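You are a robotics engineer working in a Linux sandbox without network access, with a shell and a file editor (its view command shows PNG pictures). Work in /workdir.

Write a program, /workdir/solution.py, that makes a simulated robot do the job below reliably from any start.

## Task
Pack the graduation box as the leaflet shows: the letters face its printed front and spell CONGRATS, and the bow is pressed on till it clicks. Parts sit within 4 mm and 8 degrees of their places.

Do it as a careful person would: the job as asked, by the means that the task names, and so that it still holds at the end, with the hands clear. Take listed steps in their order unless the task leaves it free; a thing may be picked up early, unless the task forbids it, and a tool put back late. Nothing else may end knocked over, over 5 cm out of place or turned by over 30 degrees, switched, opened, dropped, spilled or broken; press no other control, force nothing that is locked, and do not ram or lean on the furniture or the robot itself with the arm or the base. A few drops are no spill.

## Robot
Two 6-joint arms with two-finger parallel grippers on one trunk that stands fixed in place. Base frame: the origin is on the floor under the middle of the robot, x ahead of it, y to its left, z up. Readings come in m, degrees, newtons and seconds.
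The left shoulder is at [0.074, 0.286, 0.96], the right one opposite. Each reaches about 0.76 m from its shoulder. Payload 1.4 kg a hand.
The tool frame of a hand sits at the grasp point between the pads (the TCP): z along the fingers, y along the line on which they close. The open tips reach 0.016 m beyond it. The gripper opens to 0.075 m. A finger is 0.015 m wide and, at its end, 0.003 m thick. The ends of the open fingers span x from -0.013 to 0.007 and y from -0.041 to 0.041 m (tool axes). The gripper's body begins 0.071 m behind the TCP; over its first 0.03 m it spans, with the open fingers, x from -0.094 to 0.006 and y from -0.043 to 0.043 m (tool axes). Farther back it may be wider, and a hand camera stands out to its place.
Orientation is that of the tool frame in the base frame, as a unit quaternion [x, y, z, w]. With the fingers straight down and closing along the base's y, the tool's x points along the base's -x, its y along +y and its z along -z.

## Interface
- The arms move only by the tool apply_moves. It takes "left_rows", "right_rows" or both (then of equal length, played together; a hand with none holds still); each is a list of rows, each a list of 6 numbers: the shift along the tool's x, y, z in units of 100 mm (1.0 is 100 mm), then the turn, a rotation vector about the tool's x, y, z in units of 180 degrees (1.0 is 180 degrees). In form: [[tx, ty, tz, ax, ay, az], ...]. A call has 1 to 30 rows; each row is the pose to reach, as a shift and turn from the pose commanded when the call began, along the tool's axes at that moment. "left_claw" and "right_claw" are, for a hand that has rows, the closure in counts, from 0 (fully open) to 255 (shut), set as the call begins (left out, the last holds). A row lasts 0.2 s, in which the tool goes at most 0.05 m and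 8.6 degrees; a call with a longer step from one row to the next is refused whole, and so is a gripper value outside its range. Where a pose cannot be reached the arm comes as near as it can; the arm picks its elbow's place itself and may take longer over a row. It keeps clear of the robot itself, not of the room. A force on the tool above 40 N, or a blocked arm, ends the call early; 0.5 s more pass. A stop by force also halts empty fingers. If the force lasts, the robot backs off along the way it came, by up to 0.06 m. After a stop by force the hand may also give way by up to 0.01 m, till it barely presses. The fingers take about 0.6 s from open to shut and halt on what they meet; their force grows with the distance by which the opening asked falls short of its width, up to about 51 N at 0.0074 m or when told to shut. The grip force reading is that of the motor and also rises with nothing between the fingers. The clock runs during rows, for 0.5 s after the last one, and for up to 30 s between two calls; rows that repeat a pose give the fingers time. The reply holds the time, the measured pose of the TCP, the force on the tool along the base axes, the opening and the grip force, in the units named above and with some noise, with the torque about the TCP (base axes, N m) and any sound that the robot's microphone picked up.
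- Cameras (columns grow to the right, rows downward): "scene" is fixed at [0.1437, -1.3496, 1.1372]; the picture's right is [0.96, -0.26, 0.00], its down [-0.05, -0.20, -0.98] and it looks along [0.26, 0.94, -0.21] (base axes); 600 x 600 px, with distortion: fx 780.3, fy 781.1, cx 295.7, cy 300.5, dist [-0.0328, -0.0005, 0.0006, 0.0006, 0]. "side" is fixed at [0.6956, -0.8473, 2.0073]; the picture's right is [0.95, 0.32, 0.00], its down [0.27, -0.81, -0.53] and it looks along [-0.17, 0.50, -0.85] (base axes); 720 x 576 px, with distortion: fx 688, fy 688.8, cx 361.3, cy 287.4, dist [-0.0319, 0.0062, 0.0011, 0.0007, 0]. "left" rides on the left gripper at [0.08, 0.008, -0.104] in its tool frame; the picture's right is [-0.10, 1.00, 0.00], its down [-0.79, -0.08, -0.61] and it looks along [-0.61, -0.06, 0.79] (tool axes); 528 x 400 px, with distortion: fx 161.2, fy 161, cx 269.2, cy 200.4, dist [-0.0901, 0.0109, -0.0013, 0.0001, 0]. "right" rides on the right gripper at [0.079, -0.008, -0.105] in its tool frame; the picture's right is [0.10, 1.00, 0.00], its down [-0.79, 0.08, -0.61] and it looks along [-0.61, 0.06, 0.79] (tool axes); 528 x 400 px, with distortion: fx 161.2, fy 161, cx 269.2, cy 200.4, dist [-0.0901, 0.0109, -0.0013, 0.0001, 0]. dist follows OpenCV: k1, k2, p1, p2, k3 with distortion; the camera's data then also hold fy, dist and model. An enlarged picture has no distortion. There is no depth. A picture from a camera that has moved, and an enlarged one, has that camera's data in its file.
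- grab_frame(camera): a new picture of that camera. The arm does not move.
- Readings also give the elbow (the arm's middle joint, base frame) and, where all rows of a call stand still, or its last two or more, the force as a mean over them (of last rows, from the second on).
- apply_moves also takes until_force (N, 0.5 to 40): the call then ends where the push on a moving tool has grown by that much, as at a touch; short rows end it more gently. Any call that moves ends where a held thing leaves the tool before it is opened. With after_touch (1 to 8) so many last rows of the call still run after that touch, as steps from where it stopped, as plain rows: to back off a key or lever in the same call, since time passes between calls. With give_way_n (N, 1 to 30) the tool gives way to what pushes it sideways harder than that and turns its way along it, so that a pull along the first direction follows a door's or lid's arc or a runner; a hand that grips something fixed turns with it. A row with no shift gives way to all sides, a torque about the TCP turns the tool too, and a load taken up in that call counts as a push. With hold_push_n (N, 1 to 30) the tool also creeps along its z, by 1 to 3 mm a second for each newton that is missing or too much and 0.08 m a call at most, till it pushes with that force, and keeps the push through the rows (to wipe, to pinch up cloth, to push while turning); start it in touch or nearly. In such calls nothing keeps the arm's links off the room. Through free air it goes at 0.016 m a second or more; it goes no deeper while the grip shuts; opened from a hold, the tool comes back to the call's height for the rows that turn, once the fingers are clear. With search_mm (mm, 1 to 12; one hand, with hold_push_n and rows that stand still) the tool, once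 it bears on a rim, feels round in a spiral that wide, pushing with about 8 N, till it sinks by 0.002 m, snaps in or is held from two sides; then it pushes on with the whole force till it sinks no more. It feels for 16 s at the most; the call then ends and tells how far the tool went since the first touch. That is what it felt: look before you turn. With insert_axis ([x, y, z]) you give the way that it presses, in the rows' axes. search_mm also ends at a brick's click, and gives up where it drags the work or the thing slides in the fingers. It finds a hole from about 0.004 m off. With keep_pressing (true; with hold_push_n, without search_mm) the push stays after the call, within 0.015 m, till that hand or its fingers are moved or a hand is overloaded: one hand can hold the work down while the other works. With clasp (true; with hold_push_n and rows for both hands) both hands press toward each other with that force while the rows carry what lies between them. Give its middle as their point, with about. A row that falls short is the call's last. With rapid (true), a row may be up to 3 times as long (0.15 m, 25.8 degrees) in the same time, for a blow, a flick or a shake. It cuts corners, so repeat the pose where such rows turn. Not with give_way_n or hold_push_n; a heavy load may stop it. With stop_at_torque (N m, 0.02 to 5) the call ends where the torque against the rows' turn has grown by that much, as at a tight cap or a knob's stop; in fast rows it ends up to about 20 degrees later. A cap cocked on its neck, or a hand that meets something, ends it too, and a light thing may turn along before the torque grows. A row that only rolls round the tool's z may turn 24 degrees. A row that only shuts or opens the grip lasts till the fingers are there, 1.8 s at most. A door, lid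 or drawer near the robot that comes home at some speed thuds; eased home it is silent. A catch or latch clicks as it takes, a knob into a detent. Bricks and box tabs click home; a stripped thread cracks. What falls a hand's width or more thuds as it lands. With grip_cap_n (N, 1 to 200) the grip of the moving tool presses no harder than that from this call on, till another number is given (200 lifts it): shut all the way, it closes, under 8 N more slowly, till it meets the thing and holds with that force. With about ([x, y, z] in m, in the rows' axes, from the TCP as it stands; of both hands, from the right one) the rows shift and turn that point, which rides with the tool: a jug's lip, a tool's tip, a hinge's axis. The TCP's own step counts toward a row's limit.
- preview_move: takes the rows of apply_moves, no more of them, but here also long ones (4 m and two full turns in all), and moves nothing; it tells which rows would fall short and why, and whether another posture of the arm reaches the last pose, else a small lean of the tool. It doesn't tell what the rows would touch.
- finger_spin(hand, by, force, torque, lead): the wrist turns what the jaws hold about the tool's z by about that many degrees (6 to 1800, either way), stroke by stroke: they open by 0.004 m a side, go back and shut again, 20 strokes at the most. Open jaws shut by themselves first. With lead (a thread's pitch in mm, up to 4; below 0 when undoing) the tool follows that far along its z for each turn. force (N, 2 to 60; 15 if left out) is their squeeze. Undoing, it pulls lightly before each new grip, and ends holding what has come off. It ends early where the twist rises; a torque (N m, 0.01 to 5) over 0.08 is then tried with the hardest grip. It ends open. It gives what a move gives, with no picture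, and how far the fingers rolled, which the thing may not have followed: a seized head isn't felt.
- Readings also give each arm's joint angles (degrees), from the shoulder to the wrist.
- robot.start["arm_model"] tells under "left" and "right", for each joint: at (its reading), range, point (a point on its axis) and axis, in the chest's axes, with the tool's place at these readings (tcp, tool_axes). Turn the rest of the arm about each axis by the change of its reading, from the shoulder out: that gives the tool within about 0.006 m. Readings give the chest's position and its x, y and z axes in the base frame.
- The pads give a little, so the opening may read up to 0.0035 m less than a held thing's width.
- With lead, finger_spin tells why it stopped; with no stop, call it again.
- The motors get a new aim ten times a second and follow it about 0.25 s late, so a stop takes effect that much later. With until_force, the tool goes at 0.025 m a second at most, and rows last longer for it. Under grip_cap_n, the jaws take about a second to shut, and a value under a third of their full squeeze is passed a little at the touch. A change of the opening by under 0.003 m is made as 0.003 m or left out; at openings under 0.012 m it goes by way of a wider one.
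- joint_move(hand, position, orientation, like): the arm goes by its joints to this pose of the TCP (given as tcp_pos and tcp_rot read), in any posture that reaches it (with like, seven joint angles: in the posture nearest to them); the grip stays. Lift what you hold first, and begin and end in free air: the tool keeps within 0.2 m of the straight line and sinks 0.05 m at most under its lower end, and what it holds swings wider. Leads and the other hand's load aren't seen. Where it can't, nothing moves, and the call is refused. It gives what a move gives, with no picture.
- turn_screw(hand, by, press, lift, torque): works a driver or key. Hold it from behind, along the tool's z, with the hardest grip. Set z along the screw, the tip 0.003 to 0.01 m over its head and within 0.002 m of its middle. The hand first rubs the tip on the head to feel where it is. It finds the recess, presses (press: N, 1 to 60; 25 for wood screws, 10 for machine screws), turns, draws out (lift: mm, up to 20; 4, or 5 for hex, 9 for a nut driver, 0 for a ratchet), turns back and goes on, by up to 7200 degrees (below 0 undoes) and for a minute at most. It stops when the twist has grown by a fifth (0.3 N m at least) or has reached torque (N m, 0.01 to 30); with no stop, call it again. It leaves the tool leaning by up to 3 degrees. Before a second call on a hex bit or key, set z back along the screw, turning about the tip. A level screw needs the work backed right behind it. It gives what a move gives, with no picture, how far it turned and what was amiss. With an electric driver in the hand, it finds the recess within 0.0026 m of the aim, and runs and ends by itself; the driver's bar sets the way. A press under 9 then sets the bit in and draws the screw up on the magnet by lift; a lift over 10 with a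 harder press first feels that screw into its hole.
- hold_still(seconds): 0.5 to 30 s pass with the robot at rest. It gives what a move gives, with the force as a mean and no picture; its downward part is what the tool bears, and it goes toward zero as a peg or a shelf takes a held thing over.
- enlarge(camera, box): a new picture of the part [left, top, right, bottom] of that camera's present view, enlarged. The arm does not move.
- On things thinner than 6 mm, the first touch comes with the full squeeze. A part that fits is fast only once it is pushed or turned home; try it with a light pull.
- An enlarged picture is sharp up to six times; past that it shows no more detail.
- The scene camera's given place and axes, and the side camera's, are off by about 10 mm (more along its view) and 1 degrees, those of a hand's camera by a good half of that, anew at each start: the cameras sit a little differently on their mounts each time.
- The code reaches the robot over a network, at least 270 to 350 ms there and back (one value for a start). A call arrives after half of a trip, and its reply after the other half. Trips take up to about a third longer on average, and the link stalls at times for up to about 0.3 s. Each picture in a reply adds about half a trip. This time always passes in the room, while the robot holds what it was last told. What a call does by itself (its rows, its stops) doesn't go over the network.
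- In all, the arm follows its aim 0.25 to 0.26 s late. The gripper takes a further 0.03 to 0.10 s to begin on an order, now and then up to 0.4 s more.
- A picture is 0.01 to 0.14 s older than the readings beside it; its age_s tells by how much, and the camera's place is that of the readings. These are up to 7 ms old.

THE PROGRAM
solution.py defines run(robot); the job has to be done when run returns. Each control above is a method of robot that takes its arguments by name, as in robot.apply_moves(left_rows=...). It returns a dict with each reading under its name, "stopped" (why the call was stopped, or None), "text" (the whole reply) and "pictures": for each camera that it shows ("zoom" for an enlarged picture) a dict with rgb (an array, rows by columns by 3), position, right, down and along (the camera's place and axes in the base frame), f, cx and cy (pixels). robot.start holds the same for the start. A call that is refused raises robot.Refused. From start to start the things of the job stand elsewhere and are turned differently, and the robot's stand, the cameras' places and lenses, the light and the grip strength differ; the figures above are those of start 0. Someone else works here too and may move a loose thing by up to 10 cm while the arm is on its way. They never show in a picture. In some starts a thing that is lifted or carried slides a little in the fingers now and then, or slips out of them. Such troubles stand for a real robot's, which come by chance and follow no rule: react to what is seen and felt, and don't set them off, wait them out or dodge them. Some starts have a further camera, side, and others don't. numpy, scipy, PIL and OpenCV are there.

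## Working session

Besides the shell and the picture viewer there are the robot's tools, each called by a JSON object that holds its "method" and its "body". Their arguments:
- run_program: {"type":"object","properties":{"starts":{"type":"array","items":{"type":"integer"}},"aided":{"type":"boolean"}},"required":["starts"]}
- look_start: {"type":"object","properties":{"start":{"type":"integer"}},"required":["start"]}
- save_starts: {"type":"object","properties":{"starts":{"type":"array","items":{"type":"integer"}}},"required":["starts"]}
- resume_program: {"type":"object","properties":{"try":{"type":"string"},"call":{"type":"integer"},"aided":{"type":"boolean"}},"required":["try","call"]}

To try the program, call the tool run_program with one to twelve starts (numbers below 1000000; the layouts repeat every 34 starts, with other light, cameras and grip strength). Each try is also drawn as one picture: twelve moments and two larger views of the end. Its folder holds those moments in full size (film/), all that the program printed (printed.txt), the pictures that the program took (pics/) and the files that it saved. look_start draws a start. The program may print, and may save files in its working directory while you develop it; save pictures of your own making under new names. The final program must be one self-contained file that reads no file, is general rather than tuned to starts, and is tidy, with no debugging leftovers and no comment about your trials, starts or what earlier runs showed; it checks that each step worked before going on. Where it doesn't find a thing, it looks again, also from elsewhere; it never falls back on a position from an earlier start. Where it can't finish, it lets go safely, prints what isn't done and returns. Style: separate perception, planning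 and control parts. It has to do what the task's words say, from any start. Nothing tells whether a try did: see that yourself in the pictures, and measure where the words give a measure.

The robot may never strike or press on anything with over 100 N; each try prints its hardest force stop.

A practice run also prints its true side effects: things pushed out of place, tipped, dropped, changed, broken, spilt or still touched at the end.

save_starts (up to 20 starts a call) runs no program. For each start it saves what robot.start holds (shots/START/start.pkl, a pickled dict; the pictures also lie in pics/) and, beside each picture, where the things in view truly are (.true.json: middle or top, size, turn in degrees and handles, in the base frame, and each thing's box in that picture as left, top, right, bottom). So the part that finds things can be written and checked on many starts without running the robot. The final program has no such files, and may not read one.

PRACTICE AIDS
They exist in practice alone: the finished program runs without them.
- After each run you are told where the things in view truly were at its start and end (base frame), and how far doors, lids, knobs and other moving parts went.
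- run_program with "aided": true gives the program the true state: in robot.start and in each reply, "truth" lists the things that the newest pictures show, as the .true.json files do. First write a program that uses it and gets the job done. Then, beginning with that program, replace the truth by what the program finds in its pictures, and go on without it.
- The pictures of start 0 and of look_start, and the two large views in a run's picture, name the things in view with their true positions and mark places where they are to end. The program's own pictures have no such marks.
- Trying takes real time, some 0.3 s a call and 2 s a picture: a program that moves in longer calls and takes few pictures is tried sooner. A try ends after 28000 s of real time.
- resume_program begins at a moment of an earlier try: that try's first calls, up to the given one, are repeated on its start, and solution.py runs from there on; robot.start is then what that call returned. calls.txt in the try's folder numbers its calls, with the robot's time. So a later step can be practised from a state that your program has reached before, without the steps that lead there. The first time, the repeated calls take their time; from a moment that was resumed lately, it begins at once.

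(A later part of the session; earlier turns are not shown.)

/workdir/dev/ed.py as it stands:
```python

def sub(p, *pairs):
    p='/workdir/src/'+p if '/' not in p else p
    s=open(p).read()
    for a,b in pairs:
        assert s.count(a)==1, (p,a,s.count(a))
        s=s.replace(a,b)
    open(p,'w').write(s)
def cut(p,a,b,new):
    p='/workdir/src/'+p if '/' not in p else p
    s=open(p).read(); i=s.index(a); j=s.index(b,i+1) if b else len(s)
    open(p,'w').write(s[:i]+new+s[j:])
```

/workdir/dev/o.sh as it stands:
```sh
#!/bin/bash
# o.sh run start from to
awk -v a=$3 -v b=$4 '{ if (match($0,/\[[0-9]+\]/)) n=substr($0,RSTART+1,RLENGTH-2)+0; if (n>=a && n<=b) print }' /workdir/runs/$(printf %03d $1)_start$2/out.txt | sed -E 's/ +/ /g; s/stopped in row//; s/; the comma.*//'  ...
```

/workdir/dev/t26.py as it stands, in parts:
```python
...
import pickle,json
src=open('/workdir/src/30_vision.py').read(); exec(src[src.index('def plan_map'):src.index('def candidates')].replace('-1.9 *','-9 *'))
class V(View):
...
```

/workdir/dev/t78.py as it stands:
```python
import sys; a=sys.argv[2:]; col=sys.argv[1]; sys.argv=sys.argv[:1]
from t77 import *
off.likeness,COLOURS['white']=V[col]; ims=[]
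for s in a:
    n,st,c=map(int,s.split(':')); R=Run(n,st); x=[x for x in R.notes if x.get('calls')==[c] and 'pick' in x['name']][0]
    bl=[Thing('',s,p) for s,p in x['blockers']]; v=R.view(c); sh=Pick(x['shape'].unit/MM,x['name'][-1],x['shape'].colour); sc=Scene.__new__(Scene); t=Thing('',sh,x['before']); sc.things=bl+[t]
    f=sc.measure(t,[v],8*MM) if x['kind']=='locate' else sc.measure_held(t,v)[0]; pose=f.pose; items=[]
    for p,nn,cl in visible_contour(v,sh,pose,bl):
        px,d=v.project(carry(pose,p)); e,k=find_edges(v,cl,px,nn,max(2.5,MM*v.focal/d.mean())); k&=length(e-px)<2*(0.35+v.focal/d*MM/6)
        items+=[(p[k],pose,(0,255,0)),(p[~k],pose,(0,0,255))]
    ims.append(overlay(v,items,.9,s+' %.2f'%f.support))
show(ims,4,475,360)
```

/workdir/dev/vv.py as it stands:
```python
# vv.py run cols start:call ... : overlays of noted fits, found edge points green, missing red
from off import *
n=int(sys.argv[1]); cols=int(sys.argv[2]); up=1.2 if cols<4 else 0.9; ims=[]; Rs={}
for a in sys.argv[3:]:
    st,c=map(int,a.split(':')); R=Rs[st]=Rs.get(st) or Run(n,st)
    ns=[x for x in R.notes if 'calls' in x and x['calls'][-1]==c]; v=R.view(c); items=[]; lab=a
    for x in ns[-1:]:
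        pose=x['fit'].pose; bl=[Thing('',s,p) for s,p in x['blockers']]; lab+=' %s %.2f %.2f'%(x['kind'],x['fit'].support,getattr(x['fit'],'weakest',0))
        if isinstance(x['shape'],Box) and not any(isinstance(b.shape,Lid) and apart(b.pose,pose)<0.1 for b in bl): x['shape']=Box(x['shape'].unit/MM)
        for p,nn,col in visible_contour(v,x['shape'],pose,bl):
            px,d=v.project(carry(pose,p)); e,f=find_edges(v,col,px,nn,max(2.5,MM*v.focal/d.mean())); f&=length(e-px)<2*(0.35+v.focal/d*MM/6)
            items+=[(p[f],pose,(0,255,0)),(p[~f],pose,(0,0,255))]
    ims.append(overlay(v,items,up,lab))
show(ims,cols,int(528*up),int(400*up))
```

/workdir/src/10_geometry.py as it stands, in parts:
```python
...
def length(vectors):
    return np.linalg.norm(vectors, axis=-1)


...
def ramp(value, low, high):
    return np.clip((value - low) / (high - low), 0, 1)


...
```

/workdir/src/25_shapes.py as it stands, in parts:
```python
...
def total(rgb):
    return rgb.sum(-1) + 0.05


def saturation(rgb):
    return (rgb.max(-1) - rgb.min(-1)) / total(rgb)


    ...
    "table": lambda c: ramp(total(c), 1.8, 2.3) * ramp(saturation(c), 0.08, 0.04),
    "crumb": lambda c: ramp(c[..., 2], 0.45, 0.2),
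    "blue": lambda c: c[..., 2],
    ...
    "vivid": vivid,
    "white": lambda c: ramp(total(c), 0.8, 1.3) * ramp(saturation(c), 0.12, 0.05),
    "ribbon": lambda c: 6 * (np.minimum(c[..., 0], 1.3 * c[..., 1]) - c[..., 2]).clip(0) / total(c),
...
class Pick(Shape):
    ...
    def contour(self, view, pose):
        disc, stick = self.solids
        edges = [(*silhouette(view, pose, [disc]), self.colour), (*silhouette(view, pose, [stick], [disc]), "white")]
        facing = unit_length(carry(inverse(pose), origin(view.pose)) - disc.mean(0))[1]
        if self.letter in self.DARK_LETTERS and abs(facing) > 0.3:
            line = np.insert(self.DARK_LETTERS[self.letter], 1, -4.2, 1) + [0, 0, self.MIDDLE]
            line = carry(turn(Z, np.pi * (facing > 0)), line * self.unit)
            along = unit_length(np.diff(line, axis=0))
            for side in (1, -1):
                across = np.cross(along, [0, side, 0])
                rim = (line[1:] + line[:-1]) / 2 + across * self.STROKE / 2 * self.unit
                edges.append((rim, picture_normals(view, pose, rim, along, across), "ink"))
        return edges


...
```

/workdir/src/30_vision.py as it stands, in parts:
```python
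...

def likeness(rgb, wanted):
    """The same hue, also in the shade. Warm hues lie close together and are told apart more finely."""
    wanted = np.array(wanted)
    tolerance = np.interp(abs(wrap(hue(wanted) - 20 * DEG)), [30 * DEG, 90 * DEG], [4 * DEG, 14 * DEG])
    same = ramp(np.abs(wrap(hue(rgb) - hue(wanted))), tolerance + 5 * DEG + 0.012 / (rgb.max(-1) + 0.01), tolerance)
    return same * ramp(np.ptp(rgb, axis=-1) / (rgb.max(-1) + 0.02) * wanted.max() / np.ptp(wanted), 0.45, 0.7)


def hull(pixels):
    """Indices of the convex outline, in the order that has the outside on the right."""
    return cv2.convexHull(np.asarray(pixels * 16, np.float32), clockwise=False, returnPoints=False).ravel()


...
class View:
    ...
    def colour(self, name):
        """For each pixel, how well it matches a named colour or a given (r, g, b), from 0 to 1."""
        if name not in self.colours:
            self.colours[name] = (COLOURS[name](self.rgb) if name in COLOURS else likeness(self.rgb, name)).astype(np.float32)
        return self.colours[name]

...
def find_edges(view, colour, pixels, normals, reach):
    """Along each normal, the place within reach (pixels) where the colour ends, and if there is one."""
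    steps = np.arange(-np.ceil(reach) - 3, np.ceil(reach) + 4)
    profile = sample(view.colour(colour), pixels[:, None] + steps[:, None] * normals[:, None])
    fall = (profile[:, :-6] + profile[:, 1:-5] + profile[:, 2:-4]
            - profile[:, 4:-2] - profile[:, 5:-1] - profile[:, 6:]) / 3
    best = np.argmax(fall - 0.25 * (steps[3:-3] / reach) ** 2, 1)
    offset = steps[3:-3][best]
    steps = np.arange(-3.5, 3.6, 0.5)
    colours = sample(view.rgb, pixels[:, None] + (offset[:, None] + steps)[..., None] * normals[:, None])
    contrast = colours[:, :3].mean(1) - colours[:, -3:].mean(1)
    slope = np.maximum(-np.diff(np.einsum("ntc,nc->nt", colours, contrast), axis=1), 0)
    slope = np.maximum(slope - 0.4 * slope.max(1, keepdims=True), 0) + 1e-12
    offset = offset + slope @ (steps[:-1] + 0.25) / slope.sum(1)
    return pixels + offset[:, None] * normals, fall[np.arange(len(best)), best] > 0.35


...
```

View /workdir/dev/g.png

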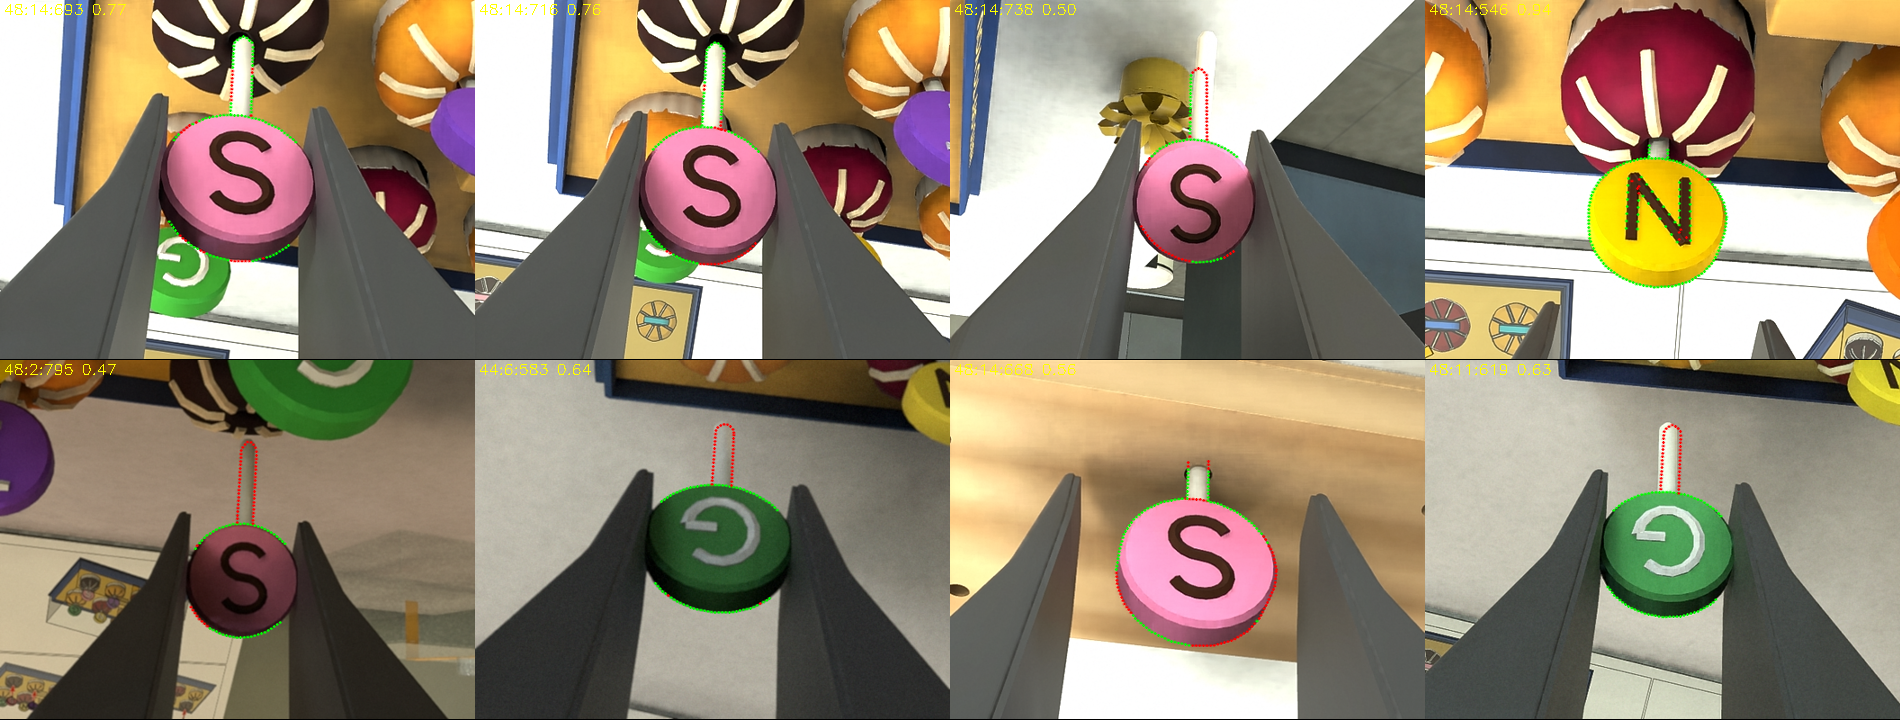

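```bash
cd /workdir/dev && cat > e.py <<'E'
from ed import *
cut('30_vision.py','def likeness','def hull','''def likeness(rgb, wanted):
    """Falls as the mix of red, green and blue departs from the wanted one, whatever the brightness."""
    mix, wanted = ((colour + 0.01) / (colour + 0.01).sum(-1, keepdims=True) for colour in (rgb, np.array(wanted)))
    return -np.log(1 + length(mix - wanted) / (0.22 * length(wanted - 1 / 3)))


''')
sub('30_vision.py',('''    best = np.argmax(fall - 0.25''','''    fall = np.minimum(length(fall), 0.5 + 0.1 * length(fall)) if fall.ndim == 3 else fall
    best = np.argmax(fall - 0.25'''),
("how well it matches a named colour or a given (r, g, b), from 0 to 1.","how well it matches a named colour or a given (r, g, b)."))
sub('25_shapes.py',('''ramp(c[..., 2], 0.45, 0.2),''','''-0.8 * np.log(c[..., 2] + 0.04),'''),
('''    "white": lambda c: ramp(total(c), 0.8, 1.3) * ramp(saturation(c), 0.12, 0.05),''','''    "any": lambda c: 2.5 * np.log(c + 0.06),'''),('[disc]), "white")]','[disc]), "any")]'))
E
python3 e.py; sed -i "s/COLOURS\['white'\]/COLOURS['any']/g" t77.py t78.py; sed -i "s/^V=dict(.*/V=dict(old=(old,oldw),b=(old,lb))/" t77.py; python3 t77.py old b;  python3 t78.py old 48:14:693 48:14:716 48:14:738 48:2:508 48:2:795 44:6:583 48:14:668 48:11:619
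```

```text
old 407 trust [0.68 0.82 0.89 0.98] false [0.12 0.29 0.46] 10% by letter [0.88 0.87 0.85 0.94 0.92 0.92 0.96 0.9 ] tilt [0.57 1.77 2.83] [[10, 512], [3, 472], [10, 642]]
b 407 trust [0.5  0.57 0.67 0.95] false [0.09 0.25 0.43] 10% by letter [0.6  0.73 0.7  0.61 0.75 0.63 0.94 0.87] tilt [0.51 1.9  3.64] [[2, 795], [6, 583], [2, 791]]
```

View /workdir/dev/g.png

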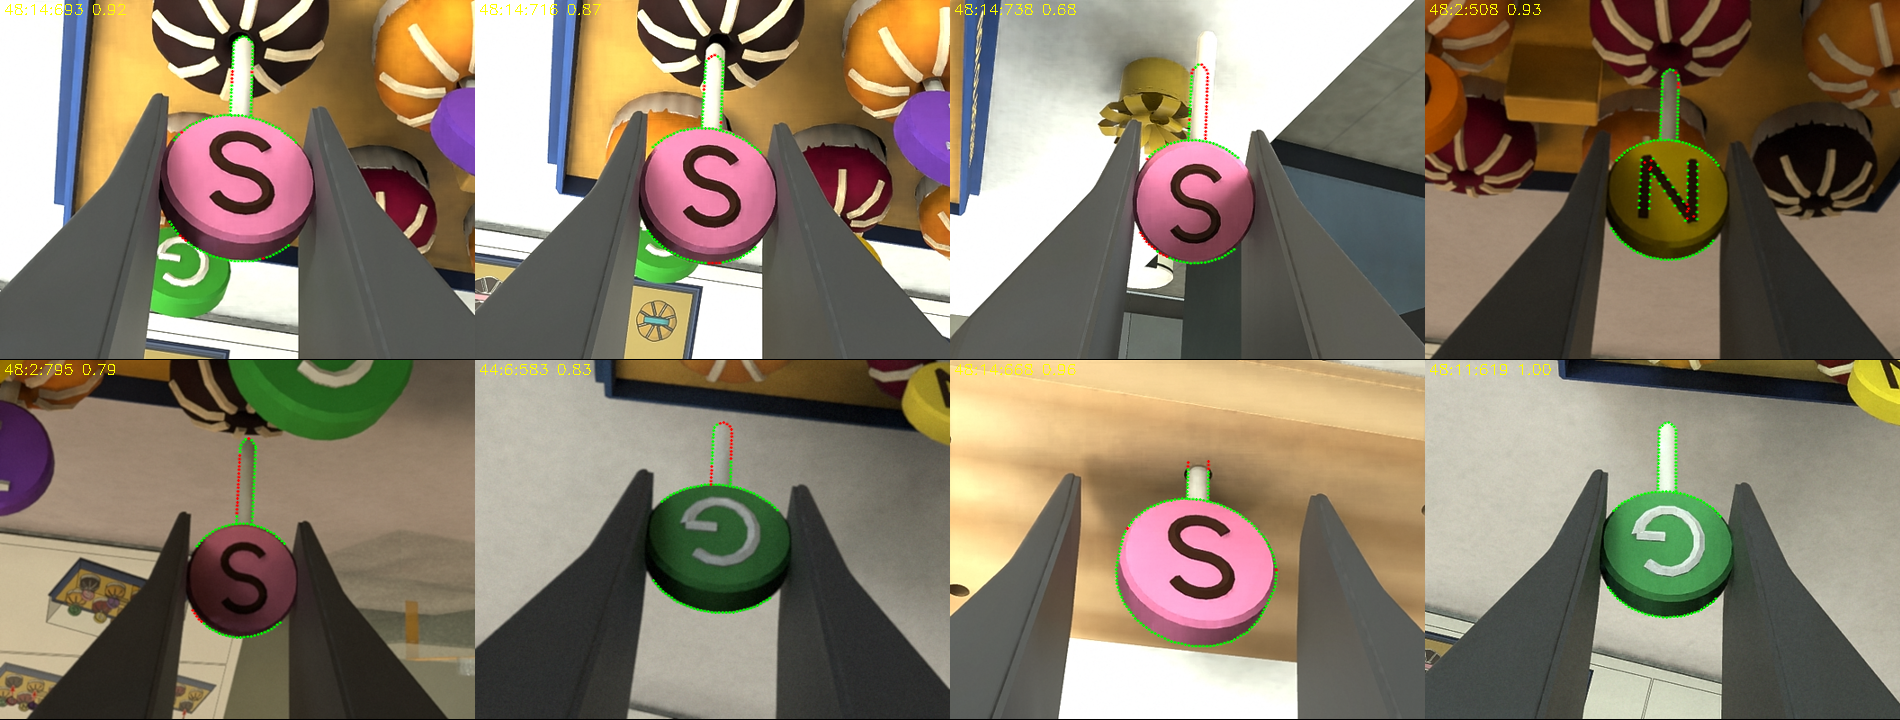

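```bash
cd /workdir/dev && ./o.sh 48 3 700 760 100 | grep -v "down\|stand\|pick\|cake\|velv\|choc"; echo; ./o.sh 48 2 852 880 100 | grep -v "down\|stand\|cake\|velv\|choc"
```

```text
[701] hover lid err -0.3 0.4 -0.2 | 0.1 -0.2 0.2 gap 19.4 grip 16.7 F -0.1 0.5 -0.2 J3 58
[703] hold lid sup 0.84 n 158 d 0.7 -3.1 -5.7 | -2.9 -0.7 -3.8
[704] locate box sup 0.99 n 106 d 0.1 0.2 -0.2 | -0.0 -0.1 0.0 | truth 0.2 0.7 4.2 yaw -89.9
[704] miss lid max 2.9 z -4.7 3.8
[705] seated lid err 0.6 0.0 0.9 | -0.2 -0.4 0.2 gap 19.4 grip 17.2 F -3.7 1.5 -0.5 J3 57
[707] hold lid sup 0.70 n 157 d 0.4 -4.0 -5.6 | -3.7 -0.9 -3.6
[707] miss lid max 2.6 z -2.2 3.7
[711] locate lid sup 0.66 n 140 d 0.5 1.1 -0.4 | -0.4 0.0 -0.3
[711] result lid 0.8 1.0 -0.4 yaw 0.0 True
== bow right tilt 28 cost 1.5
[717] locate bow sup 0.98 n 177 d 0.7 0.2 0.4 | -0.1 0.1 0.9
[719] locate bow sup 1.00 n 201 d -2.5 -0.6 -0.2 | -0.2 0.1 -0.0
[723] locate bow sup 0.93 n 175 d -0.3 -0.7 -0.1 | -0.2 0.3 -0.2
[724] gripped bow err 0.3 -0.5 -0.3 | -0.2 0.2 -0.4 gap 40.9 grip 1.6 F 0.7 0.2 1.0 J3 126
[729] hold bow sup 0.89 n 94 d 1.9 1.3 -2.1 | -0.9 -0.8 1.3
[730] locate lid sup 0.82 n 79 d -4.1 1.6 2.9 | 0.0 0.2 0.2
[730] miss bow max 6.1 z 14.8 14.8
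[731] hover bow err 0.2 -0.5 0.1 | 0.0 0.1 0.1 gap 44.6 grip 8.9 F 2.5 1.2 0.5 J3 67
[733] hold bow sup 0.74 n 119 d -0.2 -0.3 -0.6 | -1.1 1.0 0.2
[734] locate lid sup 0.74 n 74 d -0.8 -0.5 0.4 | 0.1 0.2 -0.1
[734] miss bow max 1.5 z 0.7 0.7
[735] seated bow err 1.2 -0.9 -0.9 | -0.2 -0.0 -0.2 gap 46.0 grip 4.9 F 0.9 -0.4 1.5 J3 72
[737] hold bow sup 0.74 n 102 d 1.0 0.7 -0.1 | 1.4 -2.3 0.5
[737] locate lid sup 0.85 n 141 d 1.0 0.1 -0.4 | 0.1 0.1 0.3
[737] LOST lid
[744] again lid sup 0.73 n 74 d -4.3 -1.6 2.0 | -0.0 -0.0 -1.8
[749] hold bow sup 0.94 n 120 d 1.2 0.6 -0.3 | 1.2 -2.3 0.7
[750] locate lid sup 0.84 n 87 d -0.5 -0.0 -0.3 | 0.1 0.2 -0.0
[750] miss bow max 30.7 z 109.6 109.6
[751] hover bow err -0.7 0.1 -0.6 | -0.1 0.1 0.2 gap 46.0 grip 4.7 F 0.7 -0.8 1.2 J3 60
[753] hold bow sup 0.71 n 119 d 0.9 0.3 -0.1 | 0.8 -2.2 0.1
[754] locate lid sup 0.78 n 74 d -1.6 -1.8 0.8 | 0.1 0.1 0.1
[754] miss bow max 1.1 z -1.6 -1.6
[755] seated bow err 1.2 -0.7 0.2 | -0.3 -0.2 0.0 gap 46.0 grip 5.0 F 0.4 0.6 1.7 J3 64
[757] hold bow sup 0.75 n 108 d 1.9 1.3 0.0 | 2.9 -4.7 1.0
[757] locate lid sup 0.89 n 123 d 0.4 0.6 0.1 | 0.1 0.1 0.2
[757] LOST lid

[852] locate pick A sup 0.89 n 61 d 2.7 -0.1 0.1 | -0.1 -4.6 0.2 | truth 1.6 0.4 -1.6 yaw -89.7
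[853] locate pick T sup 1.00 n 70 d 1.6 0.4 -0.1 | 0.7 -2.5 -0.6
[854] locate pick S sup 0.46 n 80 d -0.5 -1.0 -0.1 | 0.3 -0.1 6.4
[854] LOST pick S
[859] again box sup 0.95 n 179 d -4.3 -3.4 -0.4 | 0.1 0.1 0.7 | truth 0.7 0.6 -1.4 yaw -89.3
[862] locate box sup 0.96 n 186 d 0.1 -0.8 0.1 | 0.0 0.1 -0.0 | truth 0.9 -0.1 -1.3 yaw -89.4
[863] locate pick C sup 0.90 n 52 d 1.2 0.1 0.0 | 0.0 -2.1 -0.3 | truth 2.2 1.3 -0.5 yaw -89.3
[864] locate pick O sup 0.80 n 108 d 0.3 -0.1 -0.0 | -0.4 -0.3 0.7 | truth 2.0 -0.1 -1.6 yaw -89.9
[865] locate pick N sup 0.91 n 121 d 0.9 0.8 -0.0 | 1.1 -1.3 0.3 | truth 1.8 -0.3 -0.6 yaw 89.4
[866] locate pick G sup 0.84 n 77 d 2.2 0.2 0.1 | 0.3 -3.5 -0.5 | truth 1.2 -1.0 -1.0 yaw -89.4
[867] locate pick R sup 0.92 n 50 d 1.6 0.3 0.0 | 0.2 -2.2 0.8 | truth 1.5 -0.5 -1.0 yaw -89.7
[868] locate pick A sup 0.79 n 57 d 0.5 -0.2 -0.1 | 0.1 0.2 0.2 | truth 1.5 -0.8 -1.1 yaw -89.4
[869] locate pick T sup 0.89 n 63 d 1.2 -0.1 0.0 | -0.1 -2.0 -0.2
[870] locate pick S sup 0.77 n 73 d -2.0 -0.2 0.1 | 0.1 3.1 -1.6
== lid left tilt 56 cost 5.5
[873] locate lid sup 0.37 n 57 d 1.4 5.1 -2.6 | 0.1 -0.0 4.7
[873] LOST lid
[878] again lid sup 0.11 n 91 d -6.5 0.6 -1.4 | 0.1 0.0 1.8
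[879] again lid sup 0.99 n 96 d -1.2 1.7 3.0 | -0.3 0.3 3.0
```

```bash
cd /workdir/dev && python3 vv.py 48 4 3:703 3:711 3:734 3:737 2:873 2:879 10:801 2:854 2>&1 | tail -1;  ./o.sh 48 10 775 835 100 | grep "lid\|bow" | grep -v down | cut -c1-75
```

```text
KeyError: 801
[775] miss lid max 5.1 z 91.6 98.5
[776] hover lid err -1.4 0.3 -2.0 | 0.1 0.6 -0.2 gap 21.3 grip 15.6 F -0.1 
[778] hold lid sup 0.99 n 115 d -1.2 -0.2 1.3 | 0.3 0.5 0.1
[779] miss lid max 2.2 z -2.7 0.3
[780] seated lid err 0.0 0.2 0.8 | 0.0 0.1 -0.0 gap 21.3 grip 15.9 F 0.0 -1
[782] hold lid sup 0.99 n 114 d -2.3 -0.4 1.3 | 0.1 1.2 -0.1
[782] miss lid max 1.7 z -0.0 2.2
[786] locate lid sup 0.96 n 128 d 2.2 0.7 2.2 | 0.1 0.2 0.3
[786] result lid -1.1 1.3 2.2 yaw 0.0 True
== bow right tilt 16 cost 0.4
[792] locate bow sup 0.98 n 174 d 3.0 1.6 -1.1 | -0.1 0.1 0.0
[794] locate bow sup 1.00 n 228 d -2.7 -1.0 0.1 | -0.1 0.3 0.0
[798] locate bow sup 0.92 n 213 d -0.7 -0.3 0.2 | -0.1 0.3 -0.0
[799] gripped bow err 0.1 -0.3 -1.0 | 0.1 -0.0 -0.1 gap 42.3 grip 3.6 F 0.6
[804] hold bow sup 0.67 n 123 d -0.0 -0.6 -0.2 | -0.5 0.6 0.2
[805] locate lid sup 0.82 n 77 d -2.0 -1.4 -0.2 | 0.2 0.3 0.0
[805] miss bow max 2.4 z 20.6 20.6
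[806] hover bow err -0.8 -0.6 -2.1 | -0.0 0.2 -0.1 gap 47.9 grip 6.6 F 3.2 
[808] hold bow sup 0.86 n 141 d -0.5 -0.4 0.2 | -0.3 0.3 -0.3
[809] locate lid sup 0.81 n 72 d -1.0 -1.0 0.8 | 0.1 0.2 -0.1
[809] miss bow max 0.4 z -2.5 -2.5
[810] seated bow err -0.7 -0.0 0.7 | -0.2 0.0 -0.2 gap 48.2 grip 6.4 F 0.7 
[812] hold bow sup 0.83 n 148 d 0.6 0.0 0.4 | 0.8 -2.4 -0.6
[812] locate lid sup 0.94 n 90 d -1.7 -0.7 0.1 | 0.1 0.1 -0.0
[812] miss bow max 2.5 z 0.6 0.6
[815] locate bow sup 0.83 n 224 d 2.0 -0.1 0.1 | -0.2 0.2 0.2
[815] result bow 0.0 4.4 0.1 yaw 90.0 True
[819] locate bow sup 0.84 n 200 d 0.1 -0.2 -0.2 | -0.3 0.2 0.1
[821] locate bow sup 0.82 n 224 d -0.3 0.4 -0.4 | -0.2 0.3 0.0
[825] locate bow sup 0.89 n 185 d -0.5 -0.2 -0.3 | -0.3 0.2 -0.1
[831] locate bow sup 0.88 n 206 d 1.1 0.1 -0.9 | -0.3 0.2 0.1
```

```bash
cd /workdir/dev && python3 vv.py 48 4 3:703 3:711 3:734 3:737 2:873 2:879 10:815 2:854 2>&1 | tail -1; ./o.sh 48 3 680 700 100 | grep "lid" | cut -c1-80
```

```text
[680] miss lid max 18.9 z 79.1 90.2
[681] hover lid err -0.2 0.4 -0.0 | 0.1 -0.1 0.1 gap 19.4 grip 17.2 F -1.0 1.2 -
[683] hold lid sup 0.83 n 160 d -0.2 -1.1 -5.7 | -1.6 -0.1 -3.8
[684] miss lid max 3.6 z -3.4 0.8
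[686] hover lid err 3.1 0.0 1.8 | 0.3 -0.4 -0.2 gap 19.4 grip 17.4 F -0.2 0.5 -0
[688] hold lid sup 0.82 n 161 d -0.1 -1.0 -5.8 | -1.4 -0.1 -3.9
[689] miss lid max 3.5 z -1.5 -0.1
[691] hover lid err -0.9 -1.6 0.9 | -0.3 -0.2 -0.3 gap 19.4 grip 16.8 F 0.6 0.9 
[693] hold lid sup 0.82 n 159 d -0.5 -1.4 -5.7 | -1.7 -0.4 -3.1
[694] miss lid max 3.6 z -2.0 0.9
[696] hover lid err 0.8 1.4 0.1 | 0.1 0.2 -0.0 gap 19.4 grip 17.1 F -1.2 0.0 0.2
[698] hold lid sup 0.82 n 160 d 0.0 -1.0 -5.8 | -1.5 0.0 -4.2
[699] miss lid max 4.7 z -1.7 1.1
```

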